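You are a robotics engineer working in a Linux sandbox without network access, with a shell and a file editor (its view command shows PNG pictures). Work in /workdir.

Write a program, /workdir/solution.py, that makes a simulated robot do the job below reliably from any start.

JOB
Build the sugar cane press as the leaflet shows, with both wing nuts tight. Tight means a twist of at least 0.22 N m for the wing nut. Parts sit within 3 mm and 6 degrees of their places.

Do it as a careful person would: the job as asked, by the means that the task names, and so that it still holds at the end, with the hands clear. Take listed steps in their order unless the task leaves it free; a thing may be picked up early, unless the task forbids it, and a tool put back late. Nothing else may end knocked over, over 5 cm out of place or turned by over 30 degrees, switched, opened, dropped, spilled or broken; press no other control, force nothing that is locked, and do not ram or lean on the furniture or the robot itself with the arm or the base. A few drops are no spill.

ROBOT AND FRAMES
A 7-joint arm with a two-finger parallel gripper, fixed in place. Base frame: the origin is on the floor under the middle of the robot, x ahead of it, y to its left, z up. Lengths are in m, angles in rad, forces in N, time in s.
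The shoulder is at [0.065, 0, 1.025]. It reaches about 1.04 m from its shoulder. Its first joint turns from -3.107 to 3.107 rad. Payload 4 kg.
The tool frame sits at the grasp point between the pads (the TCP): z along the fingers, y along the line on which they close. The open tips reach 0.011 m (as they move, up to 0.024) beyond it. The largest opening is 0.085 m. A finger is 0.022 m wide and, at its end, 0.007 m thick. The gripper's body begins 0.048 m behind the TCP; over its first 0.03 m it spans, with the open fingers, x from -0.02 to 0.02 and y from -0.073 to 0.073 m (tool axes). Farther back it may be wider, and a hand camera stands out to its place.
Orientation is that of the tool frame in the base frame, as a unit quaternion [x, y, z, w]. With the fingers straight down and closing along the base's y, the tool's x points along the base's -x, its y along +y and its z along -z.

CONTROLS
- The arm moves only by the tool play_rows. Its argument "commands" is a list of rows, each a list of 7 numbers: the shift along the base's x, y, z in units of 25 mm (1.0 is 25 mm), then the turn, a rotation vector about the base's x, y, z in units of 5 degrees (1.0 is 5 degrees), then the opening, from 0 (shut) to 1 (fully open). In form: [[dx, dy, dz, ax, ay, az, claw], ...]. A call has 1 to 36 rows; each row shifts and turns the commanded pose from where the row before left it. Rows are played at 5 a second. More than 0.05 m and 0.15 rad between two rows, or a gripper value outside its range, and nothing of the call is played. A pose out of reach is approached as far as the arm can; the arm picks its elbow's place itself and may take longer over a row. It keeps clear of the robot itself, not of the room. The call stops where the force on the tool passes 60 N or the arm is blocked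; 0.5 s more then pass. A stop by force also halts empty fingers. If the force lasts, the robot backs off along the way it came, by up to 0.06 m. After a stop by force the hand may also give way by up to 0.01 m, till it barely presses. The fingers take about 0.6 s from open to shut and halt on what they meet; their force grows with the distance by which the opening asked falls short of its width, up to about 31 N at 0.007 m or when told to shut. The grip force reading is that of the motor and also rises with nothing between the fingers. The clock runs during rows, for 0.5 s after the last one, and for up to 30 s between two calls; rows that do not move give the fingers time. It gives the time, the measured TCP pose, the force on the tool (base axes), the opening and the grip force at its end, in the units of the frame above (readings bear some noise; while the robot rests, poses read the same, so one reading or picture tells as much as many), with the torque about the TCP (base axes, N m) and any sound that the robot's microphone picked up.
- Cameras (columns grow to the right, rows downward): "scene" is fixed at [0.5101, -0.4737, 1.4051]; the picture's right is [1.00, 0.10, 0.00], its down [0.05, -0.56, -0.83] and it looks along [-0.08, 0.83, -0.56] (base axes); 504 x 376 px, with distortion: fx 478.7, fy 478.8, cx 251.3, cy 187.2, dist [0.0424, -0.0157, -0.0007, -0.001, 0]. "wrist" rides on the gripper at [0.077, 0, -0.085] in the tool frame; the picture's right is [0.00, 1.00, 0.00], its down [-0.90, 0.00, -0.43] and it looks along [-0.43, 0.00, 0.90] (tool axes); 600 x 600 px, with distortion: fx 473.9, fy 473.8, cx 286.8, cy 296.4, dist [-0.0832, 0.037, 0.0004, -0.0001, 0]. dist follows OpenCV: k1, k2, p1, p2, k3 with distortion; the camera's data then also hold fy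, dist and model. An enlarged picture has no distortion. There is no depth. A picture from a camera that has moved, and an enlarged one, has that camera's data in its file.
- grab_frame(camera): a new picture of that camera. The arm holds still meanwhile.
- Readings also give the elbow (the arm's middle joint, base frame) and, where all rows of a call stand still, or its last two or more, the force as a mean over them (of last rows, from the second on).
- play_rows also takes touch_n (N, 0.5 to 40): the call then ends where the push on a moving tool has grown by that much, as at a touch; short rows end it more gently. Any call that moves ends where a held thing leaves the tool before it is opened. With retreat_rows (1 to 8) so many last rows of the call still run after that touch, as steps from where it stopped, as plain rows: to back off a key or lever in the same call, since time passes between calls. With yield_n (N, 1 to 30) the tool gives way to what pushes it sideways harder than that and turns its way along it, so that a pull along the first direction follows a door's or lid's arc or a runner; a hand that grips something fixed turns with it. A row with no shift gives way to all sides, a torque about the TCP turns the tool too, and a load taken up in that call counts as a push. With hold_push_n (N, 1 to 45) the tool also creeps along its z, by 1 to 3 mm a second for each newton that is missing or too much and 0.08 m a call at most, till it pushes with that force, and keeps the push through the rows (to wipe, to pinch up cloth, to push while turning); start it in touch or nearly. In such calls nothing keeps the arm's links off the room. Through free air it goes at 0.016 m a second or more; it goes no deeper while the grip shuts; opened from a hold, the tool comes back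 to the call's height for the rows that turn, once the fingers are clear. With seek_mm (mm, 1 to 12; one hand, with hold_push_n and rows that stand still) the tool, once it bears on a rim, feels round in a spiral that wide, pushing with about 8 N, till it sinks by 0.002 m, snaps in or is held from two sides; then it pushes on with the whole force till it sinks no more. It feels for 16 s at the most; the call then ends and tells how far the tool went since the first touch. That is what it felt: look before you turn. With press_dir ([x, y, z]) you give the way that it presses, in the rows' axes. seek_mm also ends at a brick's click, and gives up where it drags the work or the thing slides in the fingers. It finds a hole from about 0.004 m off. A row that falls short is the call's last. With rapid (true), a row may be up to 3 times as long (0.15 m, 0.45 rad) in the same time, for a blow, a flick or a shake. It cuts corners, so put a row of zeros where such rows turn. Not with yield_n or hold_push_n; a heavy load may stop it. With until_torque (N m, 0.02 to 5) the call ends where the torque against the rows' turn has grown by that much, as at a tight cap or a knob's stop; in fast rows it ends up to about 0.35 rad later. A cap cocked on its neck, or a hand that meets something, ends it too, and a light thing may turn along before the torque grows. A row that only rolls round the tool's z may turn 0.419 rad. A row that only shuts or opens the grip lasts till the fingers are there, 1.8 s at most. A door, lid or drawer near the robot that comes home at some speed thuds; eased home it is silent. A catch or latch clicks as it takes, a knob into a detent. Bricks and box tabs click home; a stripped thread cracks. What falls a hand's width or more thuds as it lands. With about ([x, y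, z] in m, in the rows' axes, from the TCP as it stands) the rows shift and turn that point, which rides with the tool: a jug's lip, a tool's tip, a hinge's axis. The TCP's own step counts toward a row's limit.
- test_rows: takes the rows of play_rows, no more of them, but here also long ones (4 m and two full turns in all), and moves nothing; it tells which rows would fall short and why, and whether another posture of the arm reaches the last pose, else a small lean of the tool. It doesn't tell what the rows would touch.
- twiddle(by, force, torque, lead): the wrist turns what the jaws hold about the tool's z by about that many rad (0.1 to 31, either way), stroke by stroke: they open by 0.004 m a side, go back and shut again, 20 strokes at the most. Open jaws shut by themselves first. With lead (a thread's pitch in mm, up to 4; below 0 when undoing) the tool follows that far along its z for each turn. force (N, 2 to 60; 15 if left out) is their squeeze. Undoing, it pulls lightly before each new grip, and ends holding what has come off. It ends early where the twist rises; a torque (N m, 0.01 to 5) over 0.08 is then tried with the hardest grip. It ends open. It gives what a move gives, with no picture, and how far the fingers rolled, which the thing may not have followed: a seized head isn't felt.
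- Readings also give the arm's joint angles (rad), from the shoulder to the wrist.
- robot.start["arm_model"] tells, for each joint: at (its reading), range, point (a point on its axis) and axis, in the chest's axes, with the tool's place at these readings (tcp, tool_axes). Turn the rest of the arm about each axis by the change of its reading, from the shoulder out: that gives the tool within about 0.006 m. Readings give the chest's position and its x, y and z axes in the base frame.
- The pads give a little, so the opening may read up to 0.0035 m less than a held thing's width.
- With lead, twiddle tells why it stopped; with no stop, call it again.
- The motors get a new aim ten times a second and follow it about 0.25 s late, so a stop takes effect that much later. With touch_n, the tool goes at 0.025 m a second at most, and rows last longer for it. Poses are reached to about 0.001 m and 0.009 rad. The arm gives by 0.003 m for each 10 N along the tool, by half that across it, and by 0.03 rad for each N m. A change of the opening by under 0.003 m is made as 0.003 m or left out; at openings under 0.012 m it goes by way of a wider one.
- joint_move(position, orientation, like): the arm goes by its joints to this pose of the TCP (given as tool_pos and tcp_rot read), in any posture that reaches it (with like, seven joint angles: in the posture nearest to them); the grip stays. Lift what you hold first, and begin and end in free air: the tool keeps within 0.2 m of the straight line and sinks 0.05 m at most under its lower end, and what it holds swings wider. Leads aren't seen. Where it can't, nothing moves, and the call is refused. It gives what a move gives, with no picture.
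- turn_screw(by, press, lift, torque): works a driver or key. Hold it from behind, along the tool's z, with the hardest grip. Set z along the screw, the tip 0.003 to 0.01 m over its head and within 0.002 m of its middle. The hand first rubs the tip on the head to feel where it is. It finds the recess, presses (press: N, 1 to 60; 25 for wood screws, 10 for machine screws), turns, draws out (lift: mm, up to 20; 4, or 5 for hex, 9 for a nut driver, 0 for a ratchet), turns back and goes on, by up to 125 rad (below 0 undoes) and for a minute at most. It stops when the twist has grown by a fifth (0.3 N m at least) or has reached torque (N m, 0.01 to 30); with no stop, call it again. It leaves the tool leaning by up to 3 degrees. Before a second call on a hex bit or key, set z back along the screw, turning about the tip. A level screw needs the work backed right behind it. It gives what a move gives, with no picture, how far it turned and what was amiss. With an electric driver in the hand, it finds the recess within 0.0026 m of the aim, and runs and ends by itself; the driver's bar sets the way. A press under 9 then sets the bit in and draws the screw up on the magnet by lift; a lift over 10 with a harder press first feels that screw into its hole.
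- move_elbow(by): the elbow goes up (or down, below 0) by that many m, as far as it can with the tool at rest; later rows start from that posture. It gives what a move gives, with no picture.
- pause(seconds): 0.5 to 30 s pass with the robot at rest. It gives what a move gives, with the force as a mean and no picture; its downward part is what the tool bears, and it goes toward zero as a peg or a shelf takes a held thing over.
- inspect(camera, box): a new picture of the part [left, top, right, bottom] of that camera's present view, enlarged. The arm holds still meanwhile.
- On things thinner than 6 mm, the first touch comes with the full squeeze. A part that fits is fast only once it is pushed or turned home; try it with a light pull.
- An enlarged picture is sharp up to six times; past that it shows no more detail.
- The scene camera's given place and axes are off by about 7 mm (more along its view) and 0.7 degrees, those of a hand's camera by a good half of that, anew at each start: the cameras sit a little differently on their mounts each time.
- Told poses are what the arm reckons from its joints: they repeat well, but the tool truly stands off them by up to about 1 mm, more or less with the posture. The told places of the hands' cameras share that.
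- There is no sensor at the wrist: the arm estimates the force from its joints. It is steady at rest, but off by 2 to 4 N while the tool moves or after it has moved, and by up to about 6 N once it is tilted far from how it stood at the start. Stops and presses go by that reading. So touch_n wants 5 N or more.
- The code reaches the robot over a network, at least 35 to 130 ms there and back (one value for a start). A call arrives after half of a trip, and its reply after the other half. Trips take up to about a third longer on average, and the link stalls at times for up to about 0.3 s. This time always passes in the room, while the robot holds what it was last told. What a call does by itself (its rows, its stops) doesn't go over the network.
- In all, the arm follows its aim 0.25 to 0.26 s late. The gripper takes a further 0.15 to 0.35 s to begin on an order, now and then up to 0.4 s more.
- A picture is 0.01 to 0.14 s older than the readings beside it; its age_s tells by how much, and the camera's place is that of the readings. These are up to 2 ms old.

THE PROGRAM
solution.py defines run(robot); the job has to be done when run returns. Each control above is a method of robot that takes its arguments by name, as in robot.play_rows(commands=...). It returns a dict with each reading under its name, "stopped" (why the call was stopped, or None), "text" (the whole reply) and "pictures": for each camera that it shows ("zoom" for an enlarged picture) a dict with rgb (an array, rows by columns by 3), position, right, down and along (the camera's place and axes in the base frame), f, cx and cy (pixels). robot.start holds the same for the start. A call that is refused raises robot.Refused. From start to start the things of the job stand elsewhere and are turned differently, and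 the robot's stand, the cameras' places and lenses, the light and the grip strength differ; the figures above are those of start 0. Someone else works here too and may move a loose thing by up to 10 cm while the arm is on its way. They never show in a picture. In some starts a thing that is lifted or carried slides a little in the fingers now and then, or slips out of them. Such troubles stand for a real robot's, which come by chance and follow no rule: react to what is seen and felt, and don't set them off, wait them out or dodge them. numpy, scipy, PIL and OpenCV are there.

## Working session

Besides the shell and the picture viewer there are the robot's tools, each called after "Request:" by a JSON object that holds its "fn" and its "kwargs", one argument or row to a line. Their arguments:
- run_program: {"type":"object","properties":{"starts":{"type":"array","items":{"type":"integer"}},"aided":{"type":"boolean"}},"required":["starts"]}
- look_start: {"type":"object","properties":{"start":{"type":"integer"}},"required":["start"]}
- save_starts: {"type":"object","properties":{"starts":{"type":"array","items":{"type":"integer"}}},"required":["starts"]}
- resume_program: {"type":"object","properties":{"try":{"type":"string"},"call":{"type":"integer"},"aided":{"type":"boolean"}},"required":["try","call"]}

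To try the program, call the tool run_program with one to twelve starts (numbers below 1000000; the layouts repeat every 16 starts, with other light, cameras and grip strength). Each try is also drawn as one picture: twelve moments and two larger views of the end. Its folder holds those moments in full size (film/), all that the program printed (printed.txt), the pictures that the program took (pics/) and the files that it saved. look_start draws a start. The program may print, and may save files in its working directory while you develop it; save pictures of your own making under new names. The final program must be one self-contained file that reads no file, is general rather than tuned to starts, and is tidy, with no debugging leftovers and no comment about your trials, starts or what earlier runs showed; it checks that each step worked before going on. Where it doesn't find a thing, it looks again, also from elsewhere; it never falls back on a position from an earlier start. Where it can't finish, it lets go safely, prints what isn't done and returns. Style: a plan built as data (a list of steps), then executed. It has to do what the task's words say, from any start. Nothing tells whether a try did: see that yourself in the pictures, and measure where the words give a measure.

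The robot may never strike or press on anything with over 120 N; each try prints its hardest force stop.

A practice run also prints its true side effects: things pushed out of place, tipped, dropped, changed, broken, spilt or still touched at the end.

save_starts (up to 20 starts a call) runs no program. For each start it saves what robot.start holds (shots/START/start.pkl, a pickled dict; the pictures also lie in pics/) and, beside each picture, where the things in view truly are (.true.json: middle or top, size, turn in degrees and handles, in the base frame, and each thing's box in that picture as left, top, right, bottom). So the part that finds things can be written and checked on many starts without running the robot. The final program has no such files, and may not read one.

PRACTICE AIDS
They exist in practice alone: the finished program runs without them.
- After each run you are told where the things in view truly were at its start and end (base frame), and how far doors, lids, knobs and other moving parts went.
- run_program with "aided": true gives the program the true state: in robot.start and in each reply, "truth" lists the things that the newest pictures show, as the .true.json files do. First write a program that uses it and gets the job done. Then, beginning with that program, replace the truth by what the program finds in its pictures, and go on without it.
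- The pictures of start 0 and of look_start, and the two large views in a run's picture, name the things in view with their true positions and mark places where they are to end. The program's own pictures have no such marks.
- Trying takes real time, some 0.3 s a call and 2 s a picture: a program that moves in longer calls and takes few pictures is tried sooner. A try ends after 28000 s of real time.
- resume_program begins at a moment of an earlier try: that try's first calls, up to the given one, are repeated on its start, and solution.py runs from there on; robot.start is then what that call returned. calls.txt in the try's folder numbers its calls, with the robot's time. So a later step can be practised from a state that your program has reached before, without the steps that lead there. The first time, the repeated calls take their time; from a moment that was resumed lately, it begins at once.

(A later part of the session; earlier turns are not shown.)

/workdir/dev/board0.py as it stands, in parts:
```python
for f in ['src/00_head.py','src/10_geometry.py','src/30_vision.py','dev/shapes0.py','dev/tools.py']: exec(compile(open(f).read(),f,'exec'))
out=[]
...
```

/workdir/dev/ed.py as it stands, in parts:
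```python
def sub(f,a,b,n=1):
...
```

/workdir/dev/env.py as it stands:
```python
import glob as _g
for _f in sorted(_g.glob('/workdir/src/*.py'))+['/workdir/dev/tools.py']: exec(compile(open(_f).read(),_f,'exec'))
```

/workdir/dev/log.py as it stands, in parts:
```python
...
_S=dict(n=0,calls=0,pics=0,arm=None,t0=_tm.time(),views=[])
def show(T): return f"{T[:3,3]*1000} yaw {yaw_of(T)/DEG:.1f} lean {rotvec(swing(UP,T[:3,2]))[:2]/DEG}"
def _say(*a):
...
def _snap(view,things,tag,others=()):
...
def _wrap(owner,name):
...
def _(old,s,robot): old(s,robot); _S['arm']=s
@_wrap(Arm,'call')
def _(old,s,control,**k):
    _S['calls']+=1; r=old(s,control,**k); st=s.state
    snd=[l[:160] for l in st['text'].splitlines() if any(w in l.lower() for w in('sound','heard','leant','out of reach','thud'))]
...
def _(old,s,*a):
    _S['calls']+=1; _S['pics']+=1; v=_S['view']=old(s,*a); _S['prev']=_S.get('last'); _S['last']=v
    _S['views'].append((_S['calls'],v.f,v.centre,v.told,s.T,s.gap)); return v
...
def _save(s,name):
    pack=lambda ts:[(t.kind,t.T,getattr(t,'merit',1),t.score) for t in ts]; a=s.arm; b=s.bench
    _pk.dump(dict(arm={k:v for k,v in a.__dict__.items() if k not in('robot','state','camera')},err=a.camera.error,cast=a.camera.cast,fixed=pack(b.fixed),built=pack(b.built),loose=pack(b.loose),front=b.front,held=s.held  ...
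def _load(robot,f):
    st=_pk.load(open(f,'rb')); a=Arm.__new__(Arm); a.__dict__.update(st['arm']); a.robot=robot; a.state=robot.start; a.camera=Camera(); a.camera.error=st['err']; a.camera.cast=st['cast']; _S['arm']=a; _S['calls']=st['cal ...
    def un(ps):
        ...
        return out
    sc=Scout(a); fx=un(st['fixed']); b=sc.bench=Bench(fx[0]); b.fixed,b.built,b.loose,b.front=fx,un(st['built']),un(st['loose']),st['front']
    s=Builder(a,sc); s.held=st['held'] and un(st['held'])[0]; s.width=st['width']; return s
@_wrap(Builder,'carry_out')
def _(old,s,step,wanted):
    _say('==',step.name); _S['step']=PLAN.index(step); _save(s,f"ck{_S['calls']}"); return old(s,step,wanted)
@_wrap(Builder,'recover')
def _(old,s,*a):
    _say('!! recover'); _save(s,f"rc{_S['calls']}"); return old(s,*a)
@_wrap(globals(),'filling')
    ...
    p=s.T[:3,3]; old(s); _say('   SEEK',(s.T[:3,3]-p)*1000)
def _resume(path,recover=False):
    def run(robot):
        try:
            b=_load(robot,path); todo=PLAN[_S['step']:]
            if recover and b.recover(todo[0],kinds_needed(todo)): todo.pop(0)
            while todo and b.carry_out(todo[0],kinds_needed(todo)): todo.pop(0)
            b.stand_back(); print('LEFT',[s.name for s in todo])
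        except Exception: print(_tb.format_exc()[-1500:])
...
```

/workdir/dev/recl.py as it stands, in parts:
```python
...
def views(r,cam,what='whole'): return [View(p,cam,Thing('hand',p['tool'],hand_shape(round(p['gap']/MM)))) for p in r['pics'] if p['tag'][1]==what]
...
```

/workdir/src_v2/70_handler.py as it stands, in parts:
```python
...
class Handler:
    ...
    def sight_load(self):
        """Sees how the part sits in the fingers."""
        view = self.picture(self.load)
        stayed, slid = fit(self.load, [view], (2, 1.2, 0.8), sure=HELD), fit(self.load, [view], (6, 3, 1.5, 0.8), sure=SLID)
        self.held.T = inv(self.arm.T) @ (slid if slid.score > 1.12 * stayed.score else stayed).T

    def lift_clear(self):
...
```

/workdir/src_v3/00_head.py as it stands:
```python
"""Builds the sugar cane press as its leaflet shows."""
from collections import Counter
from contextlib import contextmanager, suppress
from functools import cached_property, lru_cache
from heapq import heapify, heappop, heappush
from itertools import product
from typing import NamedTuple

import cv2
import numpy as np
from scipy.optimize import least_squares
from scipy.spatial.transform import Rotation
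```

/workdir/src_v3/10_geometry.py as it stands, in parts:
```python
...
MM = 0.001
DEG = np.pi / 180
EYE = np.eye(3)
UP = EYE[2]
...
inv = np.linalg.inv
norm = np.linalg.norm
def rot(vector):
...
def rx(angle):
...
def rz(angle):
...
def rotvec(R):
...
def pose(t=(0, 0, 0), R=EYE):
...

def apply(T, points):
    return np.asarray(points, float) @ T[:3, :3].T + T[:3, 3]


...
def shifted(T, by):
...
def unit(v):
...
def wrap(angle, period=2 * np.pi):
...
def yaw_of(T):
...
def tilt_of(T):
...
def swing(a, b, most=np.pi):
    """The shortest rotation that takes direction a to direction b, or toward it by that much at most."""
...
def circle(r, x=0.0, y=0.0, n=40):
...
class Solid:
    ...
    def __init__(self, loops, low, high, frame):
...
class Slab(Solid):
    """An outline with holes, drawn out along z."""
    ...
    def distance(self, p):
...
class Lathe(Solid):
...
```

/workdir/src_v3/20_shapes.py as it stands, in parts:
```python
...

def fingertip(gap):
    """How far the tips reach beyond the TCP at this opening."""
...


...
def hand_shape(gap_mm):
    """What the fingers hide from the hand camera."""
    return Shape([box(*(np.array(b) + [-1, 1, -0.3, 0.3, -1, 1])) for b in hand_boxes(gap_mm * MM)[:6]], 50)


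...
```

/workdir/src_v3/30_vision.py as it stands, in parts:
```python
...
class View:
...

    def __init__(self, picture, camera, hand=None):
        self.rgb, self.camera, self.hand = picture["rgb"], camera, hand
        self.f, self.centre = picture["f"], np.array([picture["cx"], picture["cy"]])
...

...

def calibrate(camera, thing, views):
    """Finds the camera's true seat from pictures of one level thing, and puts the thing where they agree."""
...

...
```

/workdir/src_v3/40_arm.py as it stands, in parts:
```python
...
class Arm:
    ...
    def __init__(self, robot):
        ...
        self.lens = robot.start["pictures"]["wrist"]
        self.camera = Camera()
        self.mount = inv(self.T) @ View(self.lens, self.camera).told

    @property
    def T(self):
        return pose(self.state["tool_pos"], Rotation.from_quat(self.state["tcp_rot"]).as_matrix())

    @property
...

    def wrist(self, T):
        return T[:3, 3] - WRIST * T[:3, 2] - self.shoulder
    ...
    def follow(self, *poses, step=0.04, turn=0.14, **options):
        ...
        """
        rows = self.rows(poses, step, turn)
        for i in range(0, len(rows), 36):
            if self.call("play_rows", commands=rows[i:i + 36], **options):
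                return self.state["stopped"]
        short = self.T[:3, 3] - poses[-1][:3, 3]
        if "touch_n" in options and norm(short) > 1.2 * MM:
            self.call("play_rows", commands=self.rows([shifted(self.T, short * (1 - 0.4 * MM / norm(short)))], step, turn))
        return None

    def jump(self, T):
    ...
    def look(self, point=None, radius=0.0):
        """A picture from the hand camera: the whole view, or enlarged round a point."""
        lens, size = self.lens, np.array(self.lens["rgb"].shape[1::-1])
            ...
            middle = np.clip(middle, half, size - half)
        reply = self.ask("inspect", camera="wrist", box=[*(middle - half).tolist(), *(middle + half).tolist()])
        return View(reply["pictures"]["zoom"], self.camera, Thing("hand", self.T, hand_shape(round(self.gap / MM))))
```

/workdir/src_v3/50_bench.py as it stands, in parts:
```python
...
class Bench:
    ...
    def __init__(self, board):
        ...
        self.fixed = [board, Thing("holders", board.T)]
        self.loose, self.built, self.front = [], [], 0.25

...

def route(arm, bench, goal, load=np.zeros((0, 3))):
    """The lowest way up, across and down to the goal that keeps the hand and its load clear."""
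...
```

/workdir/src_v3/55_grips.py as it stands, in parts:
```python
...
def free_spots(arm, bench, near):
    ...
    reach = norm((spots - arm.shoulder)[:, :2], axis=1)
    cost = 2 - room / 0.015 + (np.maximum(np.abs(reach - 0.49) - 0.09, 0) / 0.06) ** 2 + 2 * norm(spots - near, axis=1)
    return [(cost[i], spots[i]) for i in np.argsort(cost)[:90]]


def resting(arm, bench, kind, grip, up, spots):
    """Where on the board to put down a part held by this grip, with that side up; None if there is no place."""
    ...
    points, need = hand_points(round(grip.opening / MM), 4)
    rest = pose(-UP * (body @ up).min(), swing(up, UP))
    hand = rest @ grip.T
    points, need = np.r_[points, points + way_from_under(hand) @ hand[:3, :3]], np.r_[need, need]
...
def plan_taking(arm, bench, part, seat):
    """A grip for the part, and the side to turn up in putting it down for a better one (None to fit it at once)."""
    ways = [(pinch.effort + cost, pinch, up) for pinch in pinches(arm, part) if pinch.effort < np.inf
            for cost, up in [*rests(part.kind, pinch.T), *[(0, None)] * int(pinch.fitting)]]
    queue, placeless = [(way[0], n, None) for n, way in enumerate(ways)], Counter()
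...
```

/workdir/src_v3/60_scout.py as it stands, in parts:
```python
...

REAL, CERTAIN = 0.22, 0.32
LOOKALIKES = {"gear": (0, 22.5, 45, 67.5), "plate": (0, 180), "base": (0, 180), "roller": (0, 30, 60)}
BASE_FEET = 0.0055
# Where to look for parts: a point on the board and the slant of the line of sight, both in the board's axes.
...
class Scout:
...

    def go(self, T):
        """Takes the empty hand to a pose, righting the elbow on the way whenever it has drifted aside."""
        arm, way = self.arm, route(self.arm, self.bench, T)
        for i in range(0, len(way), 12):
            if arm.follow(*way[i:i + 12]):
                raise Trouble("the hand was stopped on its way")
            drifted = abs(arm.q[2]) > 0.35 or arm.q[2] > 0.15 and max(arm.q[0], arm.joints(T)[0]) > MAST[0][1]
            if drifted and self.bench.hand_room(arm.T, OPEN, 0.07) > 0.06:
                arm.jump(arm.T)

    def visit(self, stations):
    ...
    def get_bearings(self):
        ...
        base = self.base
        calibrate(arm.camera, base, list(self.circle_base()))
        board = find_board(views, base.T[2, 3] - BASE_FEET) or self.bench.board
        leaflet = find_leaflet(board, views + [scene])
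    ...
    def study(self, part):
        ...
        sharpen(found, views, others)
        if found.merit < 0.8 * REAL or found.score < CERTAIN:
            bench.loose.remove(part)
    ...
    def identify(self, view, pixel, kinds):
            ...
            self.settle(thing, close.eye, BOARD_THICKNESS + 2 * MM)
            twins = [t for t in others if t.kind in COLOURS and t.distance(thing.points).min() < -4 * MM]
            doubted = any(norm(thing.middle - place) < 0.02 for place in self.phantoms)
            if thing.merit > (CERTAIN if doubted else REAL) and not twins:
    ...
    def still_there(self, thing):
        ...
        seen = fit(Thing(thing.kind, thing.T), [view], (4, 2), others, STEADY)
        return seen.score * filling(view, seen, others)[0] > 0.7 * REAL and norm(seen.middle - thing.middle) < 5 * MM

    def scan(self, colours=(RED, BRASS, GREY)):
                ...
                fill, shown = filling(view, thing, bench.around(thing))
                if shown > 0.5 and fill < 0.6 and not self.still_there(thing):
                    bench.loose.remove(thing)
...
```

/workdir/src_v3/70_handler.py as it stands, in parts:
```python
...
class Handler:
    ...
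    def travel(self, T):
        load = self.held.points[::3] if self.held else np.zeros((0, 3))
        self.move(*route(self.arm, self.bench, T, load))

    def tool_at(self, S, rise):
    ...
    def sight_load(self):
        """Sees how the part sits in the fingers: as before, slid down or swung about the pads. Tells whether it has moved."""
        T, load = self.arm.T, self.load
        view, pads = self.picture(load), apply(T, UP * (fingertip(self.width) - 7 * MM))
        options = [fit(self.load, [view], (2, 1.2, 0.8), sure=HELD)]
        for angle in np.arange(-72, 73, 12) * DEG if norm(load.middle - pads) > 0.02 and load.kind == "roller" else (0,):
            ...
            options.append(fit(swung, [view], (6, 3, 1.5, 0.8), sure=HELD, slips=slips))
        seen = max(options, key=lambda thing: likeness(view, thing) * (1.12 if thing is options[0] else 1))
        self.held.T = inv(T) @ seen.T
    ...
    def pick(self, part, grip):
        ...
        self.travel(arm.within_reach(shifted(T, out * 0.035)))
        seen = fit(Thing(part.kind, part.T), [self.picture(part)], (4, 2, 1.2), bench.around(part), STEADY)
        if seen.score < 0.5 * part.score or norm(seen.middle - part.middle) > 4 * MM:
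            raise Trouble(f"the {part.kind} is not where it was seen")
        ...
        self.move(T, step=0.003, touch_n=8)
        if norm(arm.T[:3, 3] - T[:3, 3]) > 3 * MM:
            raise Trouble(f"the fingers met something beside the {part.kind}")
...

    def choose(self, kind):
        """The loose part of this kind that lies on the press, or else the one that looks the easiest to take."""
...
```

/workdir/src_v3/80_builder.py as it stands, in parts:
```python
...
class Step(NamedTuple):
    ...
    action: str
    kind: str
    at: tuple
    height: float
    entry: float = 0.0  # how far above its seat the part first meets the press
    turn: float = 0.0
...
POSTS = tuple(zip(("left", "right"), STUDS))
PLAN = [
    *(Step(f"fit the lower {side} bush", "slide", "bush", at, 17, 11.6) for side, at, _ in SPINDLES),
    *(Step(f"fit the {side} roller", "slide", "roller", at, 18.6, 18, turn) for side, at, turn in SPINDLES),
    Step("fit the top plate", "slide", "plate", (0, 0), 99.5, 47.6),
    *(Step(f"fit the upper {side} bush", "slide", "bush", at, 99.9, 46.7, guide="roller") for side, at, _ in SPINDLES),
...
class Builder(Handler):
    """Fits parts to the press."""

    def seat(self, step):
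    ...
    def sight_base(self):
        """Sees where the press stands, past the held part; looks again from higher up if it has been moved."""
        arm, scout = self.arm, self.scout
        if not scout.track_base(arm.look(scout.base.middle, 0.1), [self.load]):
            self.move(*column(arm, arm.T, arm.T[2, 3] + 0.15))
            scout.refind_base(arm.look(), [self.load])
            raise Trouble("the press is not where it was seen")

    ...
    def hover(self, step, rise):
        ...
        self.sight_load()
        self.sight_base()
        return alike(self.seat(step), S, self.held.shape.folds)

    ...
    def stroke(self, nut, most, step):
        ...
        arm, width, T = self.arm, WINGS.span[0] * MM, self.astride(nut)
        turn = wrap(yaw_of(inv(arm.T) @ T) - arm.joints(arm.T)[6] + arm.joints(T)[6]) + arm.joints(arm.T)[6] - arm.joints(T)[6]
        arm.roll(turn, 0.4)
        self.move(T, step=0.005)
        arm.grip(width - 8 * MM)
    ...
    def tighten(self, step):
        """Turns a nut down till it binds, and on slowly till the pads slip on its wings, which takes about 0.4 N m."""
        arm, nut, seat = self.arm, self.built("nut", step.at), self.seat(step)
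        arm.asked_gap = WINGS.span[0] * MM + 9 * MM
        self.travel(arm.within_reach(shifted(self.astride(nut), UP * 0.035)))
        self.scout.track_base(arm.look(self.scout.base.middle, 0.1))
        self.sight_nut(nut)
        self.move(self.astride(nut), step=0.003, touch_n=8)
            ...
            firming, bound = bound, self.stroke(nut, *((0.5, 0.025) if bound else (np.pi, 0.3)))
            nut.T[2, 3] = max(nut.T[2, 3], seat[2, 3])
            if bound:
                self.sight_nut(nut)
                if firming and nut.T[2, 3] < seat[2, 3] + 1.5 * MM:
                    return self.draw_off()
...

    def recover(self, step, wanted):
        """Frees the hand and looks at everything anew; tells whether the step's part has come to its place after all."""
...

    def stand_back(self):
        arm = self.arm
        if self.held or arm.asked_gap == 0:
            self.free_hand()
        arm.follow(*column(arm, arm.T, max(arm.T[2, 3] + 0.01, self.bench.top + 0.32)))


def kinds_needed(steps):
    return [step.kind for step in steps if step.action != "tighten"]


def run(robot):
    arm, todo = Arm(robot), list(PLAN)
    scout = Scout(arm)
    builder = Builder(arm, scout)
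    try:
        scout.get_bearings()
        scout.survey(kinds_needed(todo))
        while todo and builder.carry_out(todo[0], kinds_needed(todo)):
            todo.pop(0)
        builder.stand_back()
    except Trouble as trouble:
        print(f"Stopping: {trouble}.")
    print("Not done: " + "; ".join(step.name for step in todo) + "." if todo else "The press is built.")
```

```bash
cd /workdir && export OMP_NUM_THREADS=1 OPENBLAS_NUM_THREADS=1 && cat > dev/f6.py <<'EOF'
exec(open('dev/env.py').read())
for d in sorted(glob.glob('runs/041*')):
    vs=pickle.load(open(d+'/views.pkl','rb')); M=np.array([inv(T)@told for c,f,ce,told,T,gap in vs]); t=M[:,:3,3]*1000; r=np.array([rotvec(m@inv(M[0])) for m in M])/DEG
    dev=norm(t-np.median(t,0),axis=1); dr=norm(r-np.median(r,0),axis=1)
    print(d[-2:],len(vs),np.round(t.std(0),2),np.round(np.percentile(dev,[50,90,99,100]),2),np.round(np.percentile(dr,[50,90,99,100]),3),[vs[i][0] for i in np.argsort(-dev)[:3]])
EOF
python3 dev/f6.py
```

```text
35 333 [0.77 0.7  0.87] [0.85 1.55 5.35 9.06] [0.135 0.207 0.464 0.678] [51, 54, 53]
37 381 [0.55 0.5  0.36] [0.73 1.27 1.66 2.28] [0.097 0.198 0.256 0.604] [281, 248, 664]
38 394 [0.43 0.53 0.35] [0.65 1.08 1.54 1.74] [0.095 0.165 0.512 0.575] [284, 417, 648]
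39 832 [0.51 0.45 0.46] [0.69 1.24 2.02 2.74] [0.104 0.174 0.27  0.294] [651, 650, 652]
40 388 [0.49 0.56 0.43] [0.68 1.19 2.17 2.75] [0.124 0.241 0.462 0.545] [378, 379, 50]
41 518 [0.45 0.35 0.25] [0.48 0.91 1.65 2.04] [0.087 0.147 0.204 0.321] [1142, 1138, 521]
42 381 [0.49 0.49 0.45] [0.71 1.14 1.68 3.98] [0.1   0.171 0.277 0.481] [467, 466, 465]
43 2193 [0.73 0.46 0.46] [0.86 1.43 1.87 2.28] [0.111 0.203 0.563 0.567] [3282, 2761, 2976]
44 1164 [0.71 0.51 0.42] [0.86 1.28 2.37 2.47] [0.108 0.163 0.306 0.472] [1220, 1217, 1216]
45 367 [0.48 0.49 0.39] [0.64 1.17 1.62 2.09] [0.102 0.234 0.264 0.356] [98, 347, 536]
46 311 [0.43 0.51 0.44] [0.63 1.16 2.13 2.84] [0.106 0.183 0.524 0.561] [77, 76, 254]
47 425 [0.52 0.6  0.6 ] [0.79 1.61 2.13 2.66] [0.109 0.183 0.359 0.644] [150, 151, 155]
```

```bash
cd /workdir && cat > dev/f7.py <<'EOF'
exec(open('dev/env.py').read())
for d,a,b in (('35',44,62),('42',455,475),('40',372,385),('47',143,160)):
    vs=pickle.load(open(f'runs/041_start{d}/views.pkl','rb')); M=np.array([inv(T)@told for c,f,ce,told,T,gap in vs]); med=np.median(M[:,:3,3],0)
    L=open(f'runs/041_start{d}/calls.txt').read().splitlines()
    for v,m in zip(vs,M):
        if a<=v[0]<=b: print(d,v[0],np.round((m[:3,3]-med)*1000,1),np.round(v[4][:3,3]*1000), L[v[0]-2][:70],'|',L[v[0]-1][:30])
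EOF
python3 dev/f7.py
```

```text
35 44 [ 2.  -1.8  0.3] [ 577.   29. 1099.] 43 55.9 s inspect | 44 56.3 s inspect
35 45 [ 2.  -1.8  0.2] [ 577.   29. 1099.] 44 56.3 s inspect | 45 56.7 s inspect
35 46 [ 2.  -1.8  0.2] [ 577.   29. 1099.] 45 56.7 s inspect | 46 57.0 s inspect
35 47 [ 2.  -1.8  0.3] [ 577.   29. 1099.] 46 57.0 s inspect | 47 57.5 s inspect
35 50 [-3.  -1.7  2.8] [1030.   29.  873.] 49 63.4 s play_rows | 50 63.5 s inspect
35 51 [-6.7 -3.6  4.9] [1030.   29.  873.] 50 63.5 s inspect | 51 63.6 s inspect
35 52 [-3.7 -2.7  3.5] [1030.   29.  873.] 51 63.6 s inspect | 52 63.8 s inspect
35 53 [-4.9 -3.   4.2] [1030.   29.  873.] 52 63.8 s inspect | 53 64.2 s inspect
35 54 [-5.1 -3.   4.3] [1030.   29.  873.] 53 64.2 s inspect | 54 64.5 s inspect
35 57 [0.2 1.2 0.2] [ 469.  202. 1080.] 56 70.7 s play_rows | 57 70.8 s inspect
35 58 [0.1 1.4 0.4] [ 469.  202. 1080.] 57 70.8 s inspect | 58 71.0 s inspect
35 59 [0.  1.5 0.5] [ 469.  202. 1080.] 58 71.0 s inspect | 59 71.4 s inspect
35 60 [0.1 1.4 0.6] [ 469.  202. 1080.] 59 71.4 s inspect | 60 71.8 s inspect
35 61 [0.  1.4 0.6] [ 469.  202. 1080.] 60 71.8 s inspect | 61 72.1 s inspect
35 62 [0.  1.5 0.5] [ 469.  202. 1080.] 61 72.1 s inspect | 62 72.5 s inspect
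42 455 [-0.   0.3 -0.1] [579. 150. 998.] 454 504.0 s inspect | 455 504.2 s inspect
42 462 [-0.3  0.5  0.4] [579. 152. 941.] 461 515.8 s play_rows | 462 516.0 s inspect
42 465 [-0.7  0.4  1.9] [667. 520. 877.] 464 520.1 s play_rows | 465 520.2 s inspect
42 466 [-1.4  0.6  3.4] [667. 520. 877.] 465 520.2 s inspect | 466 520.4 s inspect
42 467 [-1.1  0.4  3.8] [667. 520. 877.] 466 520.4 s inspect | 467 520.8 s inspect
42 469 [ 0.  -0.7 -0.5] [638. 578. 900.] 468 522.4 s play_rows | 469 522.5 s inspect
42 471 [ 0.1 -0.4  0.1] [683. 451. 851.] 470 524.5 s play_rows | 471 524.6 s inspect
42 473 [ 0.7 -0.4 -0.5] [649. 568. 807.] 472 530.1 s play_rows | 473 530.3 s inspect
40 375 [ 0.3  0.1 -0.5] [549.  84. 923.] 374 414.2 s play_rows | 375 414.4 s inspect
40 378 [-1.2  0.8  2.3] [418. 473. 891.] 377 418.4 s play_rows | 378 418.5 s inspect
40 379 [-1.6  0.7  1.5] [418. 473. 891.] 378 418.5 s inspect | 379 418.7 s inspect
40 380 [-1.6  0.6  1.3] [418. 473. 891.] 379 418.7 s inspect | 380 419.1 s inspect
40 381 [-1.6  0.5  1.2] [418. 473. 891.] 380 419.1 s inspect | 381 419.4 s inspect
40 383 [-0.5  0.4  0.4] [417. 548. 890.] 382 421.0 s play_rows | 383 421.2 s inspect
40 385 [-0.2  0.3 -0. ] [417. 398. 891.] 384 423.0 s play_rows | 385 423.1 s inspect
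47 146 [0.3 0.3 0.4] [338. 406. 859.] 145 145.0 s play_rows | 146 145.1 s inspect
47 149 [-0.3  0.1  1.1] [140. 682. 892.] 148 149.1 s play_rows | 149 149.2 s inspect
47 150 [-0.6 -0.   2.6] [140. 682. 892.] 149 149.2 s inspect | 150 149.5 s inspect
47 151 [-0.6 -0.1  2.1] [140. 682. 892.] 150 149.5 s inspect | 151 149.8 s inspect
47 152 [-0.5 -0.2  1.9] [140. 682. 892.] 151 149.8 s inspect | 152 150.1 s inspect
47 153 [-0.5 -0.2  1.9] [140. 682. 892.] 152 150.1 s inspect | 153 150.5 s inspect
47 154 [-0.5 -0.2  2. ] [140. 682. 892.] 153 150.5 s inspect | 154 150.8 s inspect
47 155 [-0.5 -0.2  2.1] [140. 682. 892.] 154 150.8 s inspect | 155 151.1 s inspect
47 156 [-0.5 -0.2  2.1] [140. 682. 892.] 155 151.1 s inspect | 156 151.6 s inspect
47 158 [-0.2  0.1 -0.3] [ 66. 670. 896.] 157 153.4 s play_rows | 158 153.5 s inspect
47 160 [0.5 0.  0. ] [213. 686. 887.] 159 155.3 s play_rows | 160 155.5 s inspect
```

```bash
cd /workdir && cat > /tmp/e1.py <<'EOF'
exec(open('/workdir/dev/ed.py').read())
sub('src/00_head.py',"from functools","from copy import copy\nfrom functools")
# shapes
sub('src/20_shapes.py','''def fingertip(gap):''','''def open_fingers():
    """The pads of the wide open hand and their backs, in the tool frame."""
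    half = np.r_[[[11, -26.4]], circle(4.6, 6.4, 6.4, 12)[:4]]
    return Shape([Slab(np.r_[half, half[::-1] * [-1, 1]], *sorted(side * np.array(layer)), frame=pose(R=rx(np.pi / 2)))
                  for side in (1, -1) for layer in ((42.7, 44.2), (44.2, 49.3))], 1)


def fingertip(gap):''')
sub('src/20_shapes.py','''    """What the fingers hide from the hand camera."""
    return Shape([box(*(np.array(b) + [-1, 1, -0.3, 0.3, -1, 1])) for b in hand_boxes(gap_mm * MM)[:6]], 50)''',
'''    """What the fingers and the palm hide from the hand camera."""
    fingers = [box(*(np.array(b) + [-1, 1, -0.3, 0.3, -1, 1])) for b in hand_boxes(gap_mm * MM)[:6]]
    return Shape(fingers + [box(-20, 20, -40, 40, -106, -48)], 50)''')
# vision
s=open('/workdir/src/30_vision.py').read()
s=s[:s.index('def calibrate(')]+'''def sight_fingers(mount, views):
    """Where the open fingers seem to be in the tool frame, to a camera that sits as told."""
    views = [copy(view) for view in views]
    for view in views:
        view.told, view.hand, view.camera = mount, None, Camera()
    return fit(Thing("fingers", pose(), open_fingers()), views, (8, 4, 2, 1, 0.6), sure=(0.02,) * 3 + (0.01,) * 3)


def calibrate(camera, mount, fingers, thing, views):
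    """Finds the camera's true seat from the fingers and from pictures of one level thing, which it puts where they agree."""
    cross, clear = np.r_[EYE[:2], -EYE[:2]], fingers.score > 0.5
    camera.error = inv(mount) @ inv(fingers.T) @ mount if clear else pose()
    fit(thing, views, (14, 7, 3), sure=LEVEL)
    seen = [(v.told, inv(v.T) @ fit(Thing(thing.kind, thing.T), [v], (6, 3, 1.5)).T) for v in views]
    marks, tips = thing.shape.middle + thing.shape.radius / 2 * cross, 0.06 * cross
    level = pose(thing.T[:3, 3], rz(yaw_of(thing.T)))

    def poses(x):
        return pose(x[:3], rot(x[3:6])), level @ pose(x[6:9], rz(x[9]))

    def misfit(x):
        error, T = poses(x)
        gaps = [(apply(told @ error @ own, marks) - apply(T, marks)).ravel() / (1 * MM) for told, own in seen]
        gaps.append(clear * (apply(mount @ error @ inv(mount) @ fingers.T, tips) - tips).ravel() / (0.3 * MM))
        return np.concatenate(gaps + [x[:3] / (5 * MM), x[3:6] / (0.3 * DEG)])

    camera.error, thing.T = poses(least_squares(misfit, np.zeros(10), loss="soft_l1", x_scale=0.01).x)


'''
open('/workdir/src/30_vision.py','w').write(s)
# geometry
sub('src/10_geometry.py','''def apply(T, points):''','''def mean_pose(poses):
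    poses = np.array(poses)
    return pose(poses[:, :3, 3].mean(0), Rotation.from_matrix(poses[:, :3, :3]).mean().as_matrix())


def apply(T, points):''')
# arm
sub('src/40_arm.py','''        self.camera = Camera()
        self.mount = inv(self.T) @ View(self.lens, self.camera).told

    @property
    def T(self):
        return pose(self.state["tool_pos"], Rotation.from_quat(self.state["tcp_rot"]).as_matrix())
''','''        self.camera, self.offset = Camera(), pose()
        self.mount = inv(self.reading) @ View(self.lens, self.camera).told
        self.told_mounts = [self.mount]

    @property
    def reading(self):
        return pose(self.state["tool_pos"], Rotation.from_quat(self.state["tcp_rot"]).as_matrix())

    @property
    def T(self):
        """The tool's pose, made to agree with the camera's place in the latest picture."""
        return self.reading @ self.offset
''')
sub('src/40_arm.py','''    def wrist(self, T):''','''    def is_at(self, T):
        return norm((self.T - T)[:3, 3]) < 0.01 and norm(rotvec(T @ inv(self.T))) < 0.1

    def wrist(self, T):''')
sub('src/40_arm.py','''        rows = self.rows(poses, step, turn)
        for i in range(0, len(rows), 36):
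            if self.call("play_rows", commands=rows[i:i + 36], **options):
                return self.state["stopped"]
        short = self.T[:3, 3] - poses[-1][:3, 3]
        if "touch_n" in options and norm(short) > 1.2 * MM:
            self.call("play_rows", commands=self.rows([shifted(self.T, short * (1 - 0.4 * MM / norm(short)))], step, turn))
        return None
''','''        rows, ahead = self.rows(poses, step, turn), unit((poses[-1] - self.T)[:3, 3])
        for i in range(0, len(rows), 36):
            if self.call("play_rows", commands=rows[i:i + 36], **options):
                return self.state["stopped"]
        short = (poses[-1] - self.T)[:3, 3] @ ahead
        if "touch_n" in options and short > 1.2 * MM:
            self.call("play_rows", commands=self.rows([shifted(self.T, -ahead * (short - 0.4 * MM))], step, turn))
        return None
''')
sub('src/40_arm.py','''        """A picture from the hand camera: the whole view, or enlarged round a point."""''','''        """A picture from the hand camera, once the arm has stopped swaying: the whole view, or enlarged round a point."""''')
sub('src/40_arm.py','''        reply = self.ask("inspect", camera="wrist", box=[*(middle - half).tolist(), *(middle + half).tolist()])
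        return View(reply["pictures"]["zoom"], self.camera, Thing("hand", self.T, hand_shape(round(self.gap / MM))))
''','''        for waited in (False, True):
            reply = self.ask("inspect", camera="wrist", box=[*(middle - half).tolist(), *(middle + half).tolist()])
            view = View(reply["pictures"]["zoom"], self.camera)
            if waited or norm((view.told - self.reading @ self.mount)[:3, 3]) < 2 * MM:
                break
            self.call("pause", seconds=0.8)
        self.told_mounts.append(inv(self.reading) @ view.told)
        self.offset = self.told_mounts[-1] @ inv(self.mount)
        view.hand = Thing("hand", self.T, hand_shape(round(self.gap / MM)))
        return view
''')
sub('src/30_vision.py','''    def __init__(self, picture, camera, hand=None):
        self.rgb, self.camera, self.hand = picture["rgb"], camera, hand''','''    def __init__(self, picture, camera, hand=None):
        self.rgb, self.camera, self.hand = picture["rgb"], camera, hand''')
# bench
sub('src/50_bench.py','''        self.loose, self.built, self.front = [], [], 0.25''','''        self.loose, self.built, self.awkward, self.front = [], [], [], 0.25''')
sub('src/55_grips.py','''    cost = 2 - room / 0.015 + (np.maximum(np.abs(reach - 0.49) - 0.09, 0) / 0.06) ** 2 + 2 * norm(spots - near, axis=1)
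''','''    cost = 2 - room / 0.015 + (np.maximum(np.abs(reach - 0.49) - 0.09, 0) / 0.06) ** 2 + 2 * norm(spots - near, axis=1)
    above = [tool_pose(spot + UP * 0.17 - 0.02 * unit((spot - arm.shoulder) * [1, 1, 0]), 0) for spot in spots]
    cost += np.minimum([norm(arm.within_reach(T) - T) / 0.005 for T in above], 5)
    cost += sum(1.5 * np.exp(-(norm((spots - place)[:, :2], axis=1) / 0.05) ** 2) for place in bench.awkward)
''')
sub('src/55_grips.py','''    rest = pose(-UP * (body @ up).min(), swing(up, UP))
''','''    rest = pose([*-(swing(up, UP) @ SHAPES[kind].middle)[:2], -(body @ up).min()], swing(up, UP))
''')
sub('src/55_grips.py','''    """A grip for the part, and the side to turn up in putting it down for a better one (None to fit it at once)."""
    ways = [(pinch.effort + cost, pinch, up) for pinch in pinches(arm, part) if pinch.effort < np.inf
            for cost, up in [*rests(part.kind, pinch.T), *[(0, None)] * int(pinch.fitting)]]''','''    """A grip for the part, and the side to turn up in putting it down again (None if it can go to the seat at once)."""
    ways = [(pinch.effort + cost, pinch, up) for pinch in pinches(arm, part) if pinch.effort < np.inf
            for cost, up in [*rests(part.kind, pinch.T), *[(0, None)] * int(pinch.fitting and seat is not None)]]''')
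# scout
sub('src/60_scout.py','''REAL, CERTAIN = 0.22, 0.32''','''REAL, SHARP, CERTAIN = 0.22, 0.32, 0.4''')
sub('src/60_scout.py','''BASE_FEET = 0.0055''','''BASE_FEET = 0.0052''')
sub('src/60_scout.py','''found.score < CERTAIN:''','''found.score < SHARP:''')
sub('src/60_scout.py','''    def go(self, T):
        """Takes the empty hand to a pose, righting the elbow on the way whenever it has drifted aside."""
        arm, way = self.arm, route(self.arm, self.bench, T)
        for i in range(0, len(way), 12):
            if arm.follow(*way[i:i + 12]):
                raise Trouble("the hand was stopped on its way")
            drifted = abs(arm.q[2]) > 0.35 or arm.q[2] > 0.15 and max(arm.q[0], arm.joints(T)[0]) > MAST[0][1]
            if drifted and self.bench.hand_room(arm.T, OPEN, 0.07) > 0.06:
                arm.jump(arm.T)
''','''    def go(self, T, load=np.zeros((0, 3))):
        """Takes the hand to a pose, by a new way wherever it falls behind; tells whether it got there.

        With the hand empty, the elbow is righted on the way whenever it has drifted aside.
        """
        arm = self.arm
        for _ in range(5):
            way = route(arm, self.bench, T, load)
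            for leg in (way[i:i + 12] for i in range(0, len(way), 12)):
                if arm.follow(*leg):
                    raise Trouble("the hand was stopped on its way")
                behind, by_mast = not arm.is_at(leg[-1]), max(arm.q[0], arm.joints(T)[0]) > MAST[0][1]
                drifted = abs(arm.q[2]) > 0.35 or arm.q[2] > 0.15 and by_mast
                if (drifted or behind) and not len(load) and self.bench.hand_room(arm.T, OPEN, 0.07) > 0.06:
                    arm.jump(arm.T)
                if behind:
                    break
            else:
                return True
        return False
''')
sub('src/50_bench.py','''def route(arm, bench, goal, load=np.zeros((0, 3))):''','''def route(arm, bench, goal, load):''')
sub('src/60_scout.py','''        calibrate(arm.camera, base, list(self.circle_base()))
''','''        round_base = list(self.circle_base())
        arm.mount = mean_pose(arm.told_mounts)
        calibrate(arm.camera, arm.mount, sight_fingers(arm.mount, views[:4]), base, round_base)
''')
sub('src/60_scout.py','''            twins = [t for t in others if t.kind in COLOURS and t.distance(thing.points).min() < -4 * MM]''','''            twins = [t for t in others if t.kind in COLOURS
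                     and (t.distance(thing.points).min() < -4 * MM or norm(t.middle - thing.middle) < 0.015)]''')
sub('src/60_scout.py','''        return seen.score * filling(view, seen, others)[0] > 0.7 * REAL and norm(seen.middle - thing.middle) < 5 * MM''','''        plain = seen.score * filling(view, seen, others)[0] > 0.7 * REAL or thing.merit >= CERTAIN and seen.score > 0.25
        return plain and norm(seen.middle - thing.middle) < 5 * MM''')
sub('src/60_scout.py','''                if shown > 0.5 and fill < 0.6 and not self.still_there(thing):''','''                if shown > (0.7 if thing.merit >= CERTAIN else 0.5) and fill < 0.6 and not self.still_there(thing):''')
# handler
sub('src/70_handler.py','''        load = self.held.points[::3] if self.held else np.zeros((0, 3))
        self.move(*route(self.arm, self.bench, T, load))
''','''        try:
            arrived = self.scout.go(T, self.held.points[::3]) if self.held else self.scout.go(T)
        finally:
            self.check_hold()
        if not arrived:
            raise Trouble("the arm does not reach where it has to go")
''')
sub('src/70_handler.py','''        T, load = self.arm.T, self.load
        view, pads = self.picture(load), apply(T, UP * (fingertip(self.width) - 7 * MM))
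''','''        view = self.picture(self.load)
        T, load = self.arm.T, self.load
        pads = apply(T, UP * (fingertip(self.width) - 7 * MM))
''')
sub('src/70_handler.py','''(1.12 if thing is options[0] else 1)''','''(1.4 if thing is options[0] else 1)''')
sub('src/70_handler.py','''        seen = fit(Thing(part.kind, part.T), [self.picture(part)], (4, 2, 1.2), bench.around(part), STEADY)
        if seen.score''','''        view = self.picture(part)
        seen = fit(Thing(part.kind, part.T), [view], (4, 2, 1.2), bench.around(part), STEADY)
        ray, weights = unit(seen.middle - view.eye), np.array([1, 1, 36])
        seen.T = shifted(seen.T, -ray * ((seen.middle - part.middle) * weights @ ray) / (ray * weights @ ray))
        if seen.score''')
sub('src/70_handler.py','''        if norm(arm.T[:3, 3] - T[:3, 3]) > 3 * MM:''','''        if (arm.T - T)[:3, 3] @ out > 3 * MM:''')
EOF
python3 /tmp/e1.py && python3 dev/build.py
```

```text
1987 lines
```

```bash
cd /workdir && cat > /tmp/e2.py <<'EOF'
exec(open('/workdir/dev/ed.py').read())
s=open('/workdir/src/70_handler.py').read()
s=s[:s.index('    def choose(self, kind):')]+'''    def failures_at(self, part):
        return sum(norm(part.middle - place) < 0.02 for place in self.doubts)

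    def choose(self, kind):
        """The loose part of this kind that lies on the press, or else the one that looks the easiest to take."""
        def bother(part):
            on_press = part.points[:, 2].min() > self.bench.top + 6 * MM and self.scout.base.distance(part.points).min() < 0.1
            return (2 * self.failures_at(part) + tilt_of(part.T) + norm(part.middle - self.scout.base.middle)
                    + 2 * (part.merit < CERTAIN) - 4 * on_press)
        return min((t for t in self.bench.loose if t.kind == kind), key=bother, default=None)

    def make_room(self, part):
        """Moves a loose part that lies close to this one elsewhere; tells whether there was one that could be moved."""
        gaps = {other: other.distance(part.points).min() for other in self.bench.loose if other is not part}
        for other in sorted(gaps, key=gaps.get):
            if gaps[other] < 0.04 and other in self.bench.loose:
                other = self.scout.study(other)
                self.bench.awkward.append(other.middle)
                if plan := plan_taking(self.arm, self.bench, other, None):
                    self.pick(other, plan[0])
                    self.put_down(plan[1])
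                    return True
        return False

    def fetch(self, kind, seat):
        """Ends holding a part of this kind in a grip that suits the seat, having regripped it as often as need be."""
        part = self.choose(kind)
        if part is None:
            raise Trouble(f"no {kind} is in sight")
        for _ in range(6):
            self.arm.asked_gap = OPEN
            self.doubts.append(part.middle)
            part = self.scout.study(part)
            plan = plan_taking(self.arm, self.bench, part, seat)
            if plan is None:
                if self.failures_at(part) > 1 and self.make_room(part):
                    continue
                raise Trouble(f"there is no way to take the {kind}")
            grip, up = plan
            self.pick(part, grip)
            self.doubts.pop()
            if up is None:
                return
            if tilt_of(part.T) < 10 * DEG:
                self.bench.awkward.append(part.middle)
            part = self.put_down(up)
        raise Trouble(f"the {kind} won't stand upright")


'''
open('/workdir/src/70_handler.py','w').write(s)

B='src/80_builder.py'
sub(B,'''    kind: str
    at: tuple
    height: float
''','''    kind: str = ""
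    at: tuple = (0, 0)
    height: float = 0.0
''')
sub(B,'''PLAN = [
''','''PLAN = [
    Step("find the press", "find_press"),
    Step("find the parts", "find_parts"),
''')
sub(B,'''    """Fits parts to the press."""
''','''    """Works through a plan, fitting parts to the press."""

    def __init__(self, arm, plan):
        super().__init__(arm, Scout(arm))
        self.todo = list(plan)

    def find_press(self, step):
        self.scout.get_bearings()

    def find_parts(self, step):
        self.scout.survey([later.kind for later in self.todo if later.action in ("slide", "key")])
''')
sub(B,'''        """Sees where the press stands, past the held part; looks again from higher up if it has been moved."""
        arm, scout = self.arm, self.scout
        if not scout.track_base(arm.look(scout.base.middle, 0.1), [self.load]):
            self.move(*column(arm, arm.T, arm.T[2, 3] + 0.15))
            scout.refind_base(arm.look(), [self.load])
''','''        """Sees where the press stands, past the held part; looks again from higher up if it has been moved."""
        arm, scout = self.arm, self.scout
        if not scout.track_base(arm.look(scout.base.middle, 0.1), [self.load] if self.held else []):
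            self.move(*column(arm, arm.T, arm.T[2, 3] + 0.15))
            scout.refind_base(arm.look(), [self.load] if self.held else [])
''')
sub(B,'''        turn = wrap(yaw_of(inv(arm.T) @ T) - arm.joints(arm.T)[6] + arm.joints(T)[6]) + arm.joints(arm.T)[6] - arm.joints(T)[6]
        arm.roll(turn, 0.4)
''','''        back = arm.joints(arm.T)[6] - arm.joints(T)[6]
        arm.roll(back + wrap(yaw_of(inv(arm.T) @ T) - back), 0.4)
''')
sub(B,'''        arm, nut, seat = self.arm, self.built("nut", step.at), self.seat(step)
''','''        arm, nut, seat_height = self.arm, self.built("nut", step.at), self.seat(step)[2, 3]
''')
sub(B,'''        self.scout.track_base(arm.look(self.scout.base.middle, 0.1))
''','''        self.sight_base()
''')
sub(B,'''max(nut.T[2, 3], seat[2, 3])''','''max(nut.T[2, 3], seat_height)''')
sub(B,'''nut.T[2, 3] < seat[2, 3] + 1.5''','''nut.T[2, 3] < seat_height + 1.5''')
s=open('/workdir/'+B).read()
s=s[:s.index('    def recover(self, step, wanted):')]+'''    def stand_back(self):
        """Ends with the hand empty and well above the press."""
        arm = self.arm
        if self.held or arm.asked_gap == 0:
            self.free_hand()
        if self.bench:
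            arm.follow(*column(arm, arm.T, max(arm.T[2, 3] + 0.01, self.bench.top + 0.32)))

    def recover(self, step):
        """Frees the hand and looks at everything anew; tells whether the step's part has come to its place after all."""
        if not step.kind:
            self.stand_back()
            return False
        arm, scout, place = self.arm, self.scout, self.arm.T[:3, 3] * [1, 1, 0] + UP * self.bench.top
        self.free_hand()
        arm.asked_gap = OPEN
        if step.action == "tighten":
            return False
        part = Thing(step.kind, self.seat(step))
        scout.close_in(part)
        scout.watch_base(arm.look())
        part = self.seen_in_place(step, yaw_of((self.built(step.guide, step.at) if step.guide else part).T))
        if part is not None:
            self.bench.built.append(part)
            self.bench.loose = [t for t in self.bench.loose if t.kind != part.kind or norm(t.middle - part.middle) > 0.015]
            return True
        scout.look_down_at(place)
        self.find_parts(step)
        return False

    def carry_out(self, step):
        """Does one step, trying again after each mishap; tells whether it is done."""
        for attempt in range(ATTEMPTS):
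            try:
                if not (attempt and self.recover(step)):
                    getattr(self, step.action)(step)
                return True
            except Exception as mishap:
                print(f"To {step.name}: {mishap}.")
        return False

    def work(self):
        """Does the steps in their order, as far as it gets, and stands back."""
        while self.todo and self.carry_out(self.todo[0]):
            self.todo.pop(0)
        for _ in range(3):
            try:
                return self.stand_back()
            except Exception as mishap:
                print(f"To stand back: {mishap}.")


def run(robot):
    builder = Builder(Arm(robot), PLAN)
    builder.work()
    print("Not done: " + "; ".join(step.name for step in builder.todo) + "." if builder.todo else "The press is built.")
'''
open('/workdir/'+B,'w').write(s)

L='dev/log.py'
sub(L,"""    _S['calls']+=1; _S['pics']+=1; v=_S['view']=old(s,*a);""","""    _S['pics']+=1; v=_S['view']=old(s,*a);""")
sub(L,"""    _S['calls']+=1; r=old(s,control,**k); st=s.state""","""    r=old(s,control,**k); st=s.state""")
sub(L,"""@_wrap(Arm,'call')""","""@_wrap(Arm,'ask')
def _(old,s,control,**k):
    _S['calls']+=1; return old(s,control,**k)
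@_wrap(Handler,'check_hold')
def _(old,s):
    try: old(s)
    except Trouble: _say(f'   LOST gap {s.arm.gap*1000:.1f} for {s.width*1000:.1f}'); raise
@_wrap(Scout,'go')
def _(old,s,*a):
    r=old(s,*a); r or _say('   NOT ARRIVED',(s.arm.T-a[0])[:3,3]*1000,s.arm.q); return r
@_wrap(Scout,'refind_base')
def _(old,s,view,*a):
    T=s.base.T; old(s,view,*a); _say('   REFIND base',show(inv(T)@s.base.T)); _snap(view,[s.base],'refind')
@_wrap(Trouble,'__init__')
def _(old,s,*a): old(s,*a); _say('   trouble:',*a)
for _n in('find_press','find_parts','slide','key','tighten','stand_back'):
    @_wrap(Builder,_n)
    def _(old,s,*a):
        try: return old(s,*a)
        except Trouble: raise
        except Exception: print('BUG',_tb.format_exc()[-1500:]); raise
@_wrap(Arm,'call')""")
sub(L,"""front=b.front,""","""front=b.front,awkward=b.awkward,""")
sub(L,"""a=Arm.__new__(Arm); a.__dict__.update(st['arm']);""","""a=Arm.__new__(Arm); a.offset=pose(); a.told_mounts=[]; a.__dict__.update(st['arm']);""")
sub(L,"""_S['step']=st.get('step') or 10""","""_S['step']=st['step']+2*('awkward' not in st)""")
sub(L,"""    sc=Scout(a); fx""","""    s=Builder(a,PLAN[_S['step']:]); sc=s.scout; fx""")
sub(L,"""    s=Builder(a,sc); s.held""","""    b.awkward=st.get('awkward',[]); s.held""")
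sub(L,"""def _(old,s,step,wanted):
    _say('==',step.name); _S['step']=PLAN.index(step); _save(s,f"ck{_S['calls']}"); return old(s,step,wanted)""","""def _(old,s,step):
    _say('==',step.name); _S['step']=PLAN.index(step); s.bench and _save(s,f"ck{_S['calls']}"); return old(s,step)""")
sub(L,"""    _say('!! recover'); _save(s,f"rc{_S['calls']}"); return old(s,*a)""","""    _say('!! recover'); s.bench and _save(s,f"rc{_S['calls']}")
    try: return old(s,*a)
    except Trouble: raise
    except Exception: print('BUG',_tb.format_exc()[-1500:]); raise""")
sub(L,"""            b=_load(robot,path); todo=PLAN[_S['step']:]
            if recover and b.recover(todo[0],kinds_needed(todo)): todo.pop(0)
            while todo and b.carry_out(todo[0],kinds_needed(todo)): todo.pop(0)
            b.stand_back(); print('LEFT',[s.name for s in todo])""","""            b=_load(robot,path); b.todo=b.todo[:steps]
            if recover and b.recover(b.todo[0]): b.todo.pop(0)
            b.work(); print('LEFT',[s.name for s in b.todo])""")
sub(L,"def _resume(path,recover=False):","def _resume(path,recover=False,steps=99):")
EOF
python3 /tmp/e2.py && python3 dev/build.py dev/log.py && export OMP_NUM_THREADS=1 OPENBLAS_NUM_THREADS=1 && python3 -c "import solution" && grep -h "roll " runs/041_start45/printed.txt | cut -c1-150 | head -32; ls runs/041_start45/ck*; grep "==" runs/041_start45/printed.txt
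```

```text
2175 lines
[739s c633]    roll 3.13 gap 38.0>38.0 F [ 0.8 -2.2 -3.2] M [0.38, -0.03, 0.06] q7 -1.28 q3 1.01 gf 37.4
[748s c638]    roll 2.46 gap 38.0>38.0 F [ 1.2 -2.9 -1.3] M [0.35, -0.04, 0.06] q7 -0.95 q3 0.43 gf 37.1
[757s c643]    roll 3.04 gap 38.0>38.0 F [ 1.2  0.3 -1.8] M [0.48, 0.28, 0.03] q7 -0.71 q3 0.71 gf 37.6
[767s c648]    roll 3.06 gap 38.0>38.0 F [ 1.9  0.7 -1. ] M [0.26, 0.31, 0.0] q7 -0.70 q3 0.56 gf 37.2
[778s c653]    roll 3.14 gap 38.0>38.0 F [-0.2 -2.3 -1.6] M [0.26, 0.13, 0.03] q7 -0.57 q3 0.81 gf 37.1
[789s c658]    roll 3.14 gap 38.0>38.0 F [ 4.2 -1.9 -2.2] M [0.33, 0.18, 0.11] q7 -0.59 q3 0.80 gf 37.1
[799s c663]    roll 3.14 gap 38.0>38.0 F [-1.6  0.9 -0.6] M [0.51, 0.01, 0.03] q7 -0.56 q3 0.82 gf 37.2
[810s c668]    roll 3.14 gap 38.0>38.0 F [ 0.1 -3.7 -0.7] M [0.59, 0.04, 0.04] q7 -0.57 q3 0.79 gf 36.5
[820s c673]    roll 3.14 gap 38.0>38.0 F [-0.3  0.1 -1.6] M [0.43, 0.19, -0.05] q7 -0.56 q3 0.84 gf 37.1
[830s c678]    roll 3.14 gap 38.0>38.0 F [ 1.4 -3.9 -0.2] M [0.52, 0.17, 0.14] q7 -0.58 q3 0.81 gf 36.8
[839s c683]    roll 3.14 gap 38.0>38.0 F [ 4.1 -1.  -2.3] M [0.35, 0.28, -0.01] q7 -0.56 q3 0.85 gf 36.8
[849s c688]    roll 3.14 gap 38.0>38.0 F [ 4.  -1.1 -0.8] M [0.22, 0.21, 0.06] q7 -0.58 q3 0.81 gf 37.0
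[858s c693]    roll 3.14 gap 38.0>38.0 F [ 0.6 -1.1 -1.1] M [0.11, 0.11, -0.16] q7 0.55 q3 -0.53 gf 37.3
[868s c699]    roll 0.50 gap 38.0>36.5 F [-2.4  0.8 -1.4] M [0.26, 0.28, -0.05] q7 0.19 q3 -0.42 gf 21.3
[885s c712]    roll 3.12 gap 38.0>38.0 F [-2.2 -0.5 -0.9] M [0.42, 0.05, -0.01] q7 -1.31 q3 0.93 gf 37.2
[895s c717]    roll 2.81 gap 38.0>38.0 F [ 1.6 -4.2 -1.3] M [0.19, 0.47, 0.02] q7 -0.93 q3 1.03 gf 36.9
[904s c722]    roll 3.14 gap 38.0>38.0 F [-3.7  0.3 -1.6] M [0.47, 0.31, -0.02] q7 -0.84 q3 1.26 gf 37.1
[914s c727]    roll 3.14 gap 38.0>38.0 F [ 0.5 -1.3 -1.5] M [0.4, 0.15, 0.0] q7 -1.00 q3 0.90 gf 37.4
[924s c732]    roll 3.14 gap 38.0>38.0 F [-2.2 -1.3 -2.4] M [0.51, 0.0, 0.04] q7 -1.03 q3 0.82 gf 37.5
[934s c737]    roll 3.14 gap 38.0>38.0 F [-2.4 -0.5 -0.3] M [0.44, 0.24, 0.03] q7 -1.04 q3 0.84 gf 37.0
[944s c742]    roll 3.14 gap 38.0>38.0 F [-1.3  0.1 -1.8] M [0.44, 0.17, 0.07] q7 -1.06 q3 0.77 gf 37.1
[954s c747]    roll 3.14 gap 38.0>38.0 F [-0.1  0.6 -0.2] M [0.45, 0.09, -0.07] q7 -1.00 q3 0.90 gf 37.6
[962s c752]    roll 3.12 gap 38.0>38.0 F [-0.2 -3.1 -0.8] M [0.53, 0.05, -0.05] q7 -0.85 q3 1.23 gf 36.7
[972s c757]    roll 3.14 gap 38.0>38.0 F [-0.9  1.8 -2.5] M [0.16, 0.22, 0.08] q7 -0.99 q3 0.88 gf 37.0
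[982s c762]    roll 3.14 gap 38.0>38.0 F [-4.6 -1.4 -1.7] M [0.71, 0.18, 0.08] q7 -1.02 q3 0.81 gf 37.3
[992s c767]    roll 3.14 gap 38.0>38.0 F [-1.   0.1 -1.9] M [0.56, 0.15, 0.05] q7 -1.01 q3 0.84 gf 36.5
[1000s c772]    roll 3.14 gap 38.0>38.0 F [ 1.5 -3.3 -1.2] M [0.41, 0.35, -0.09] q7 0.59 q3 -0.55 gf 35.0
[1010s c778]    roll 0.50 gap 38.0>37.2 F [-2.4  0.3 -1.3] M [0.25, 0.23, 0.06] q7 0.32 q3 -0.47 gf 23.6
[1016s c783]    roll 2.32 gap 37.2>30.8 F [ 1.6 -2.  -2.6] M [0.26, 0.33, 0.13] q7 -0.14 q3 0.17 gf 0.1
[1026s c789]    roll 0.50 gap 38.0>34.8 F [-0.2  0.7 -1.3] M [0.29, 0.26, -0.04] q7 0.08 q3 -0.58 gf 18.2
runs/041_start45/ck148.pkl
runs/041_start45/ck178.pkl
runs/041_start45/ck223.pkl
runs/041_start45/ck269.pkl
runs/041_start45/ck317.pkl
runs/041_start45/ck365.pkl
runs/041_start45/ck393.pkl
runs/041_start45/ck421.pkl
runs/041_start45/ck471.pkl
runs/041_start45/ck534.pkl
runs/041_start45/ck61.pkl
runs/041_start45/ck625.pkl
runs/041_start45/ck703.pkl
runs/041_start45/ck793.pkl
runs/041_start45/ck824.pkl
runs/041_start45/ck855.pkl
runs/041_start45/ck885.pkl
runs/041_start45/ck96.pkl
[77s c61] == fit the lower back bush
[112s c96] == fit the lower left bush
[175s c148] == fit the lower right bush
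[206s c178] == fit the back roller
[244s c223] == fit the left roller
[283s c269] == fit the right roller
[364s c317] == fit the top plate
[409s c365] == fit the upper back bush
[444s c393] == fit the upper left bush
[480s c421] == fit the upper right bush
[546s c471] == put on the left wing nut
[621s c534] == put on the right wing nut
[726s c625] == tighten the left wing nut
[872s c703] == tighten the right wing nut
[1030s c793] == fit the back gear
[1065s c824] == fit the left gear
[1104s c855] == fit the right gear
[1142s c885] == fit the turning bar
```

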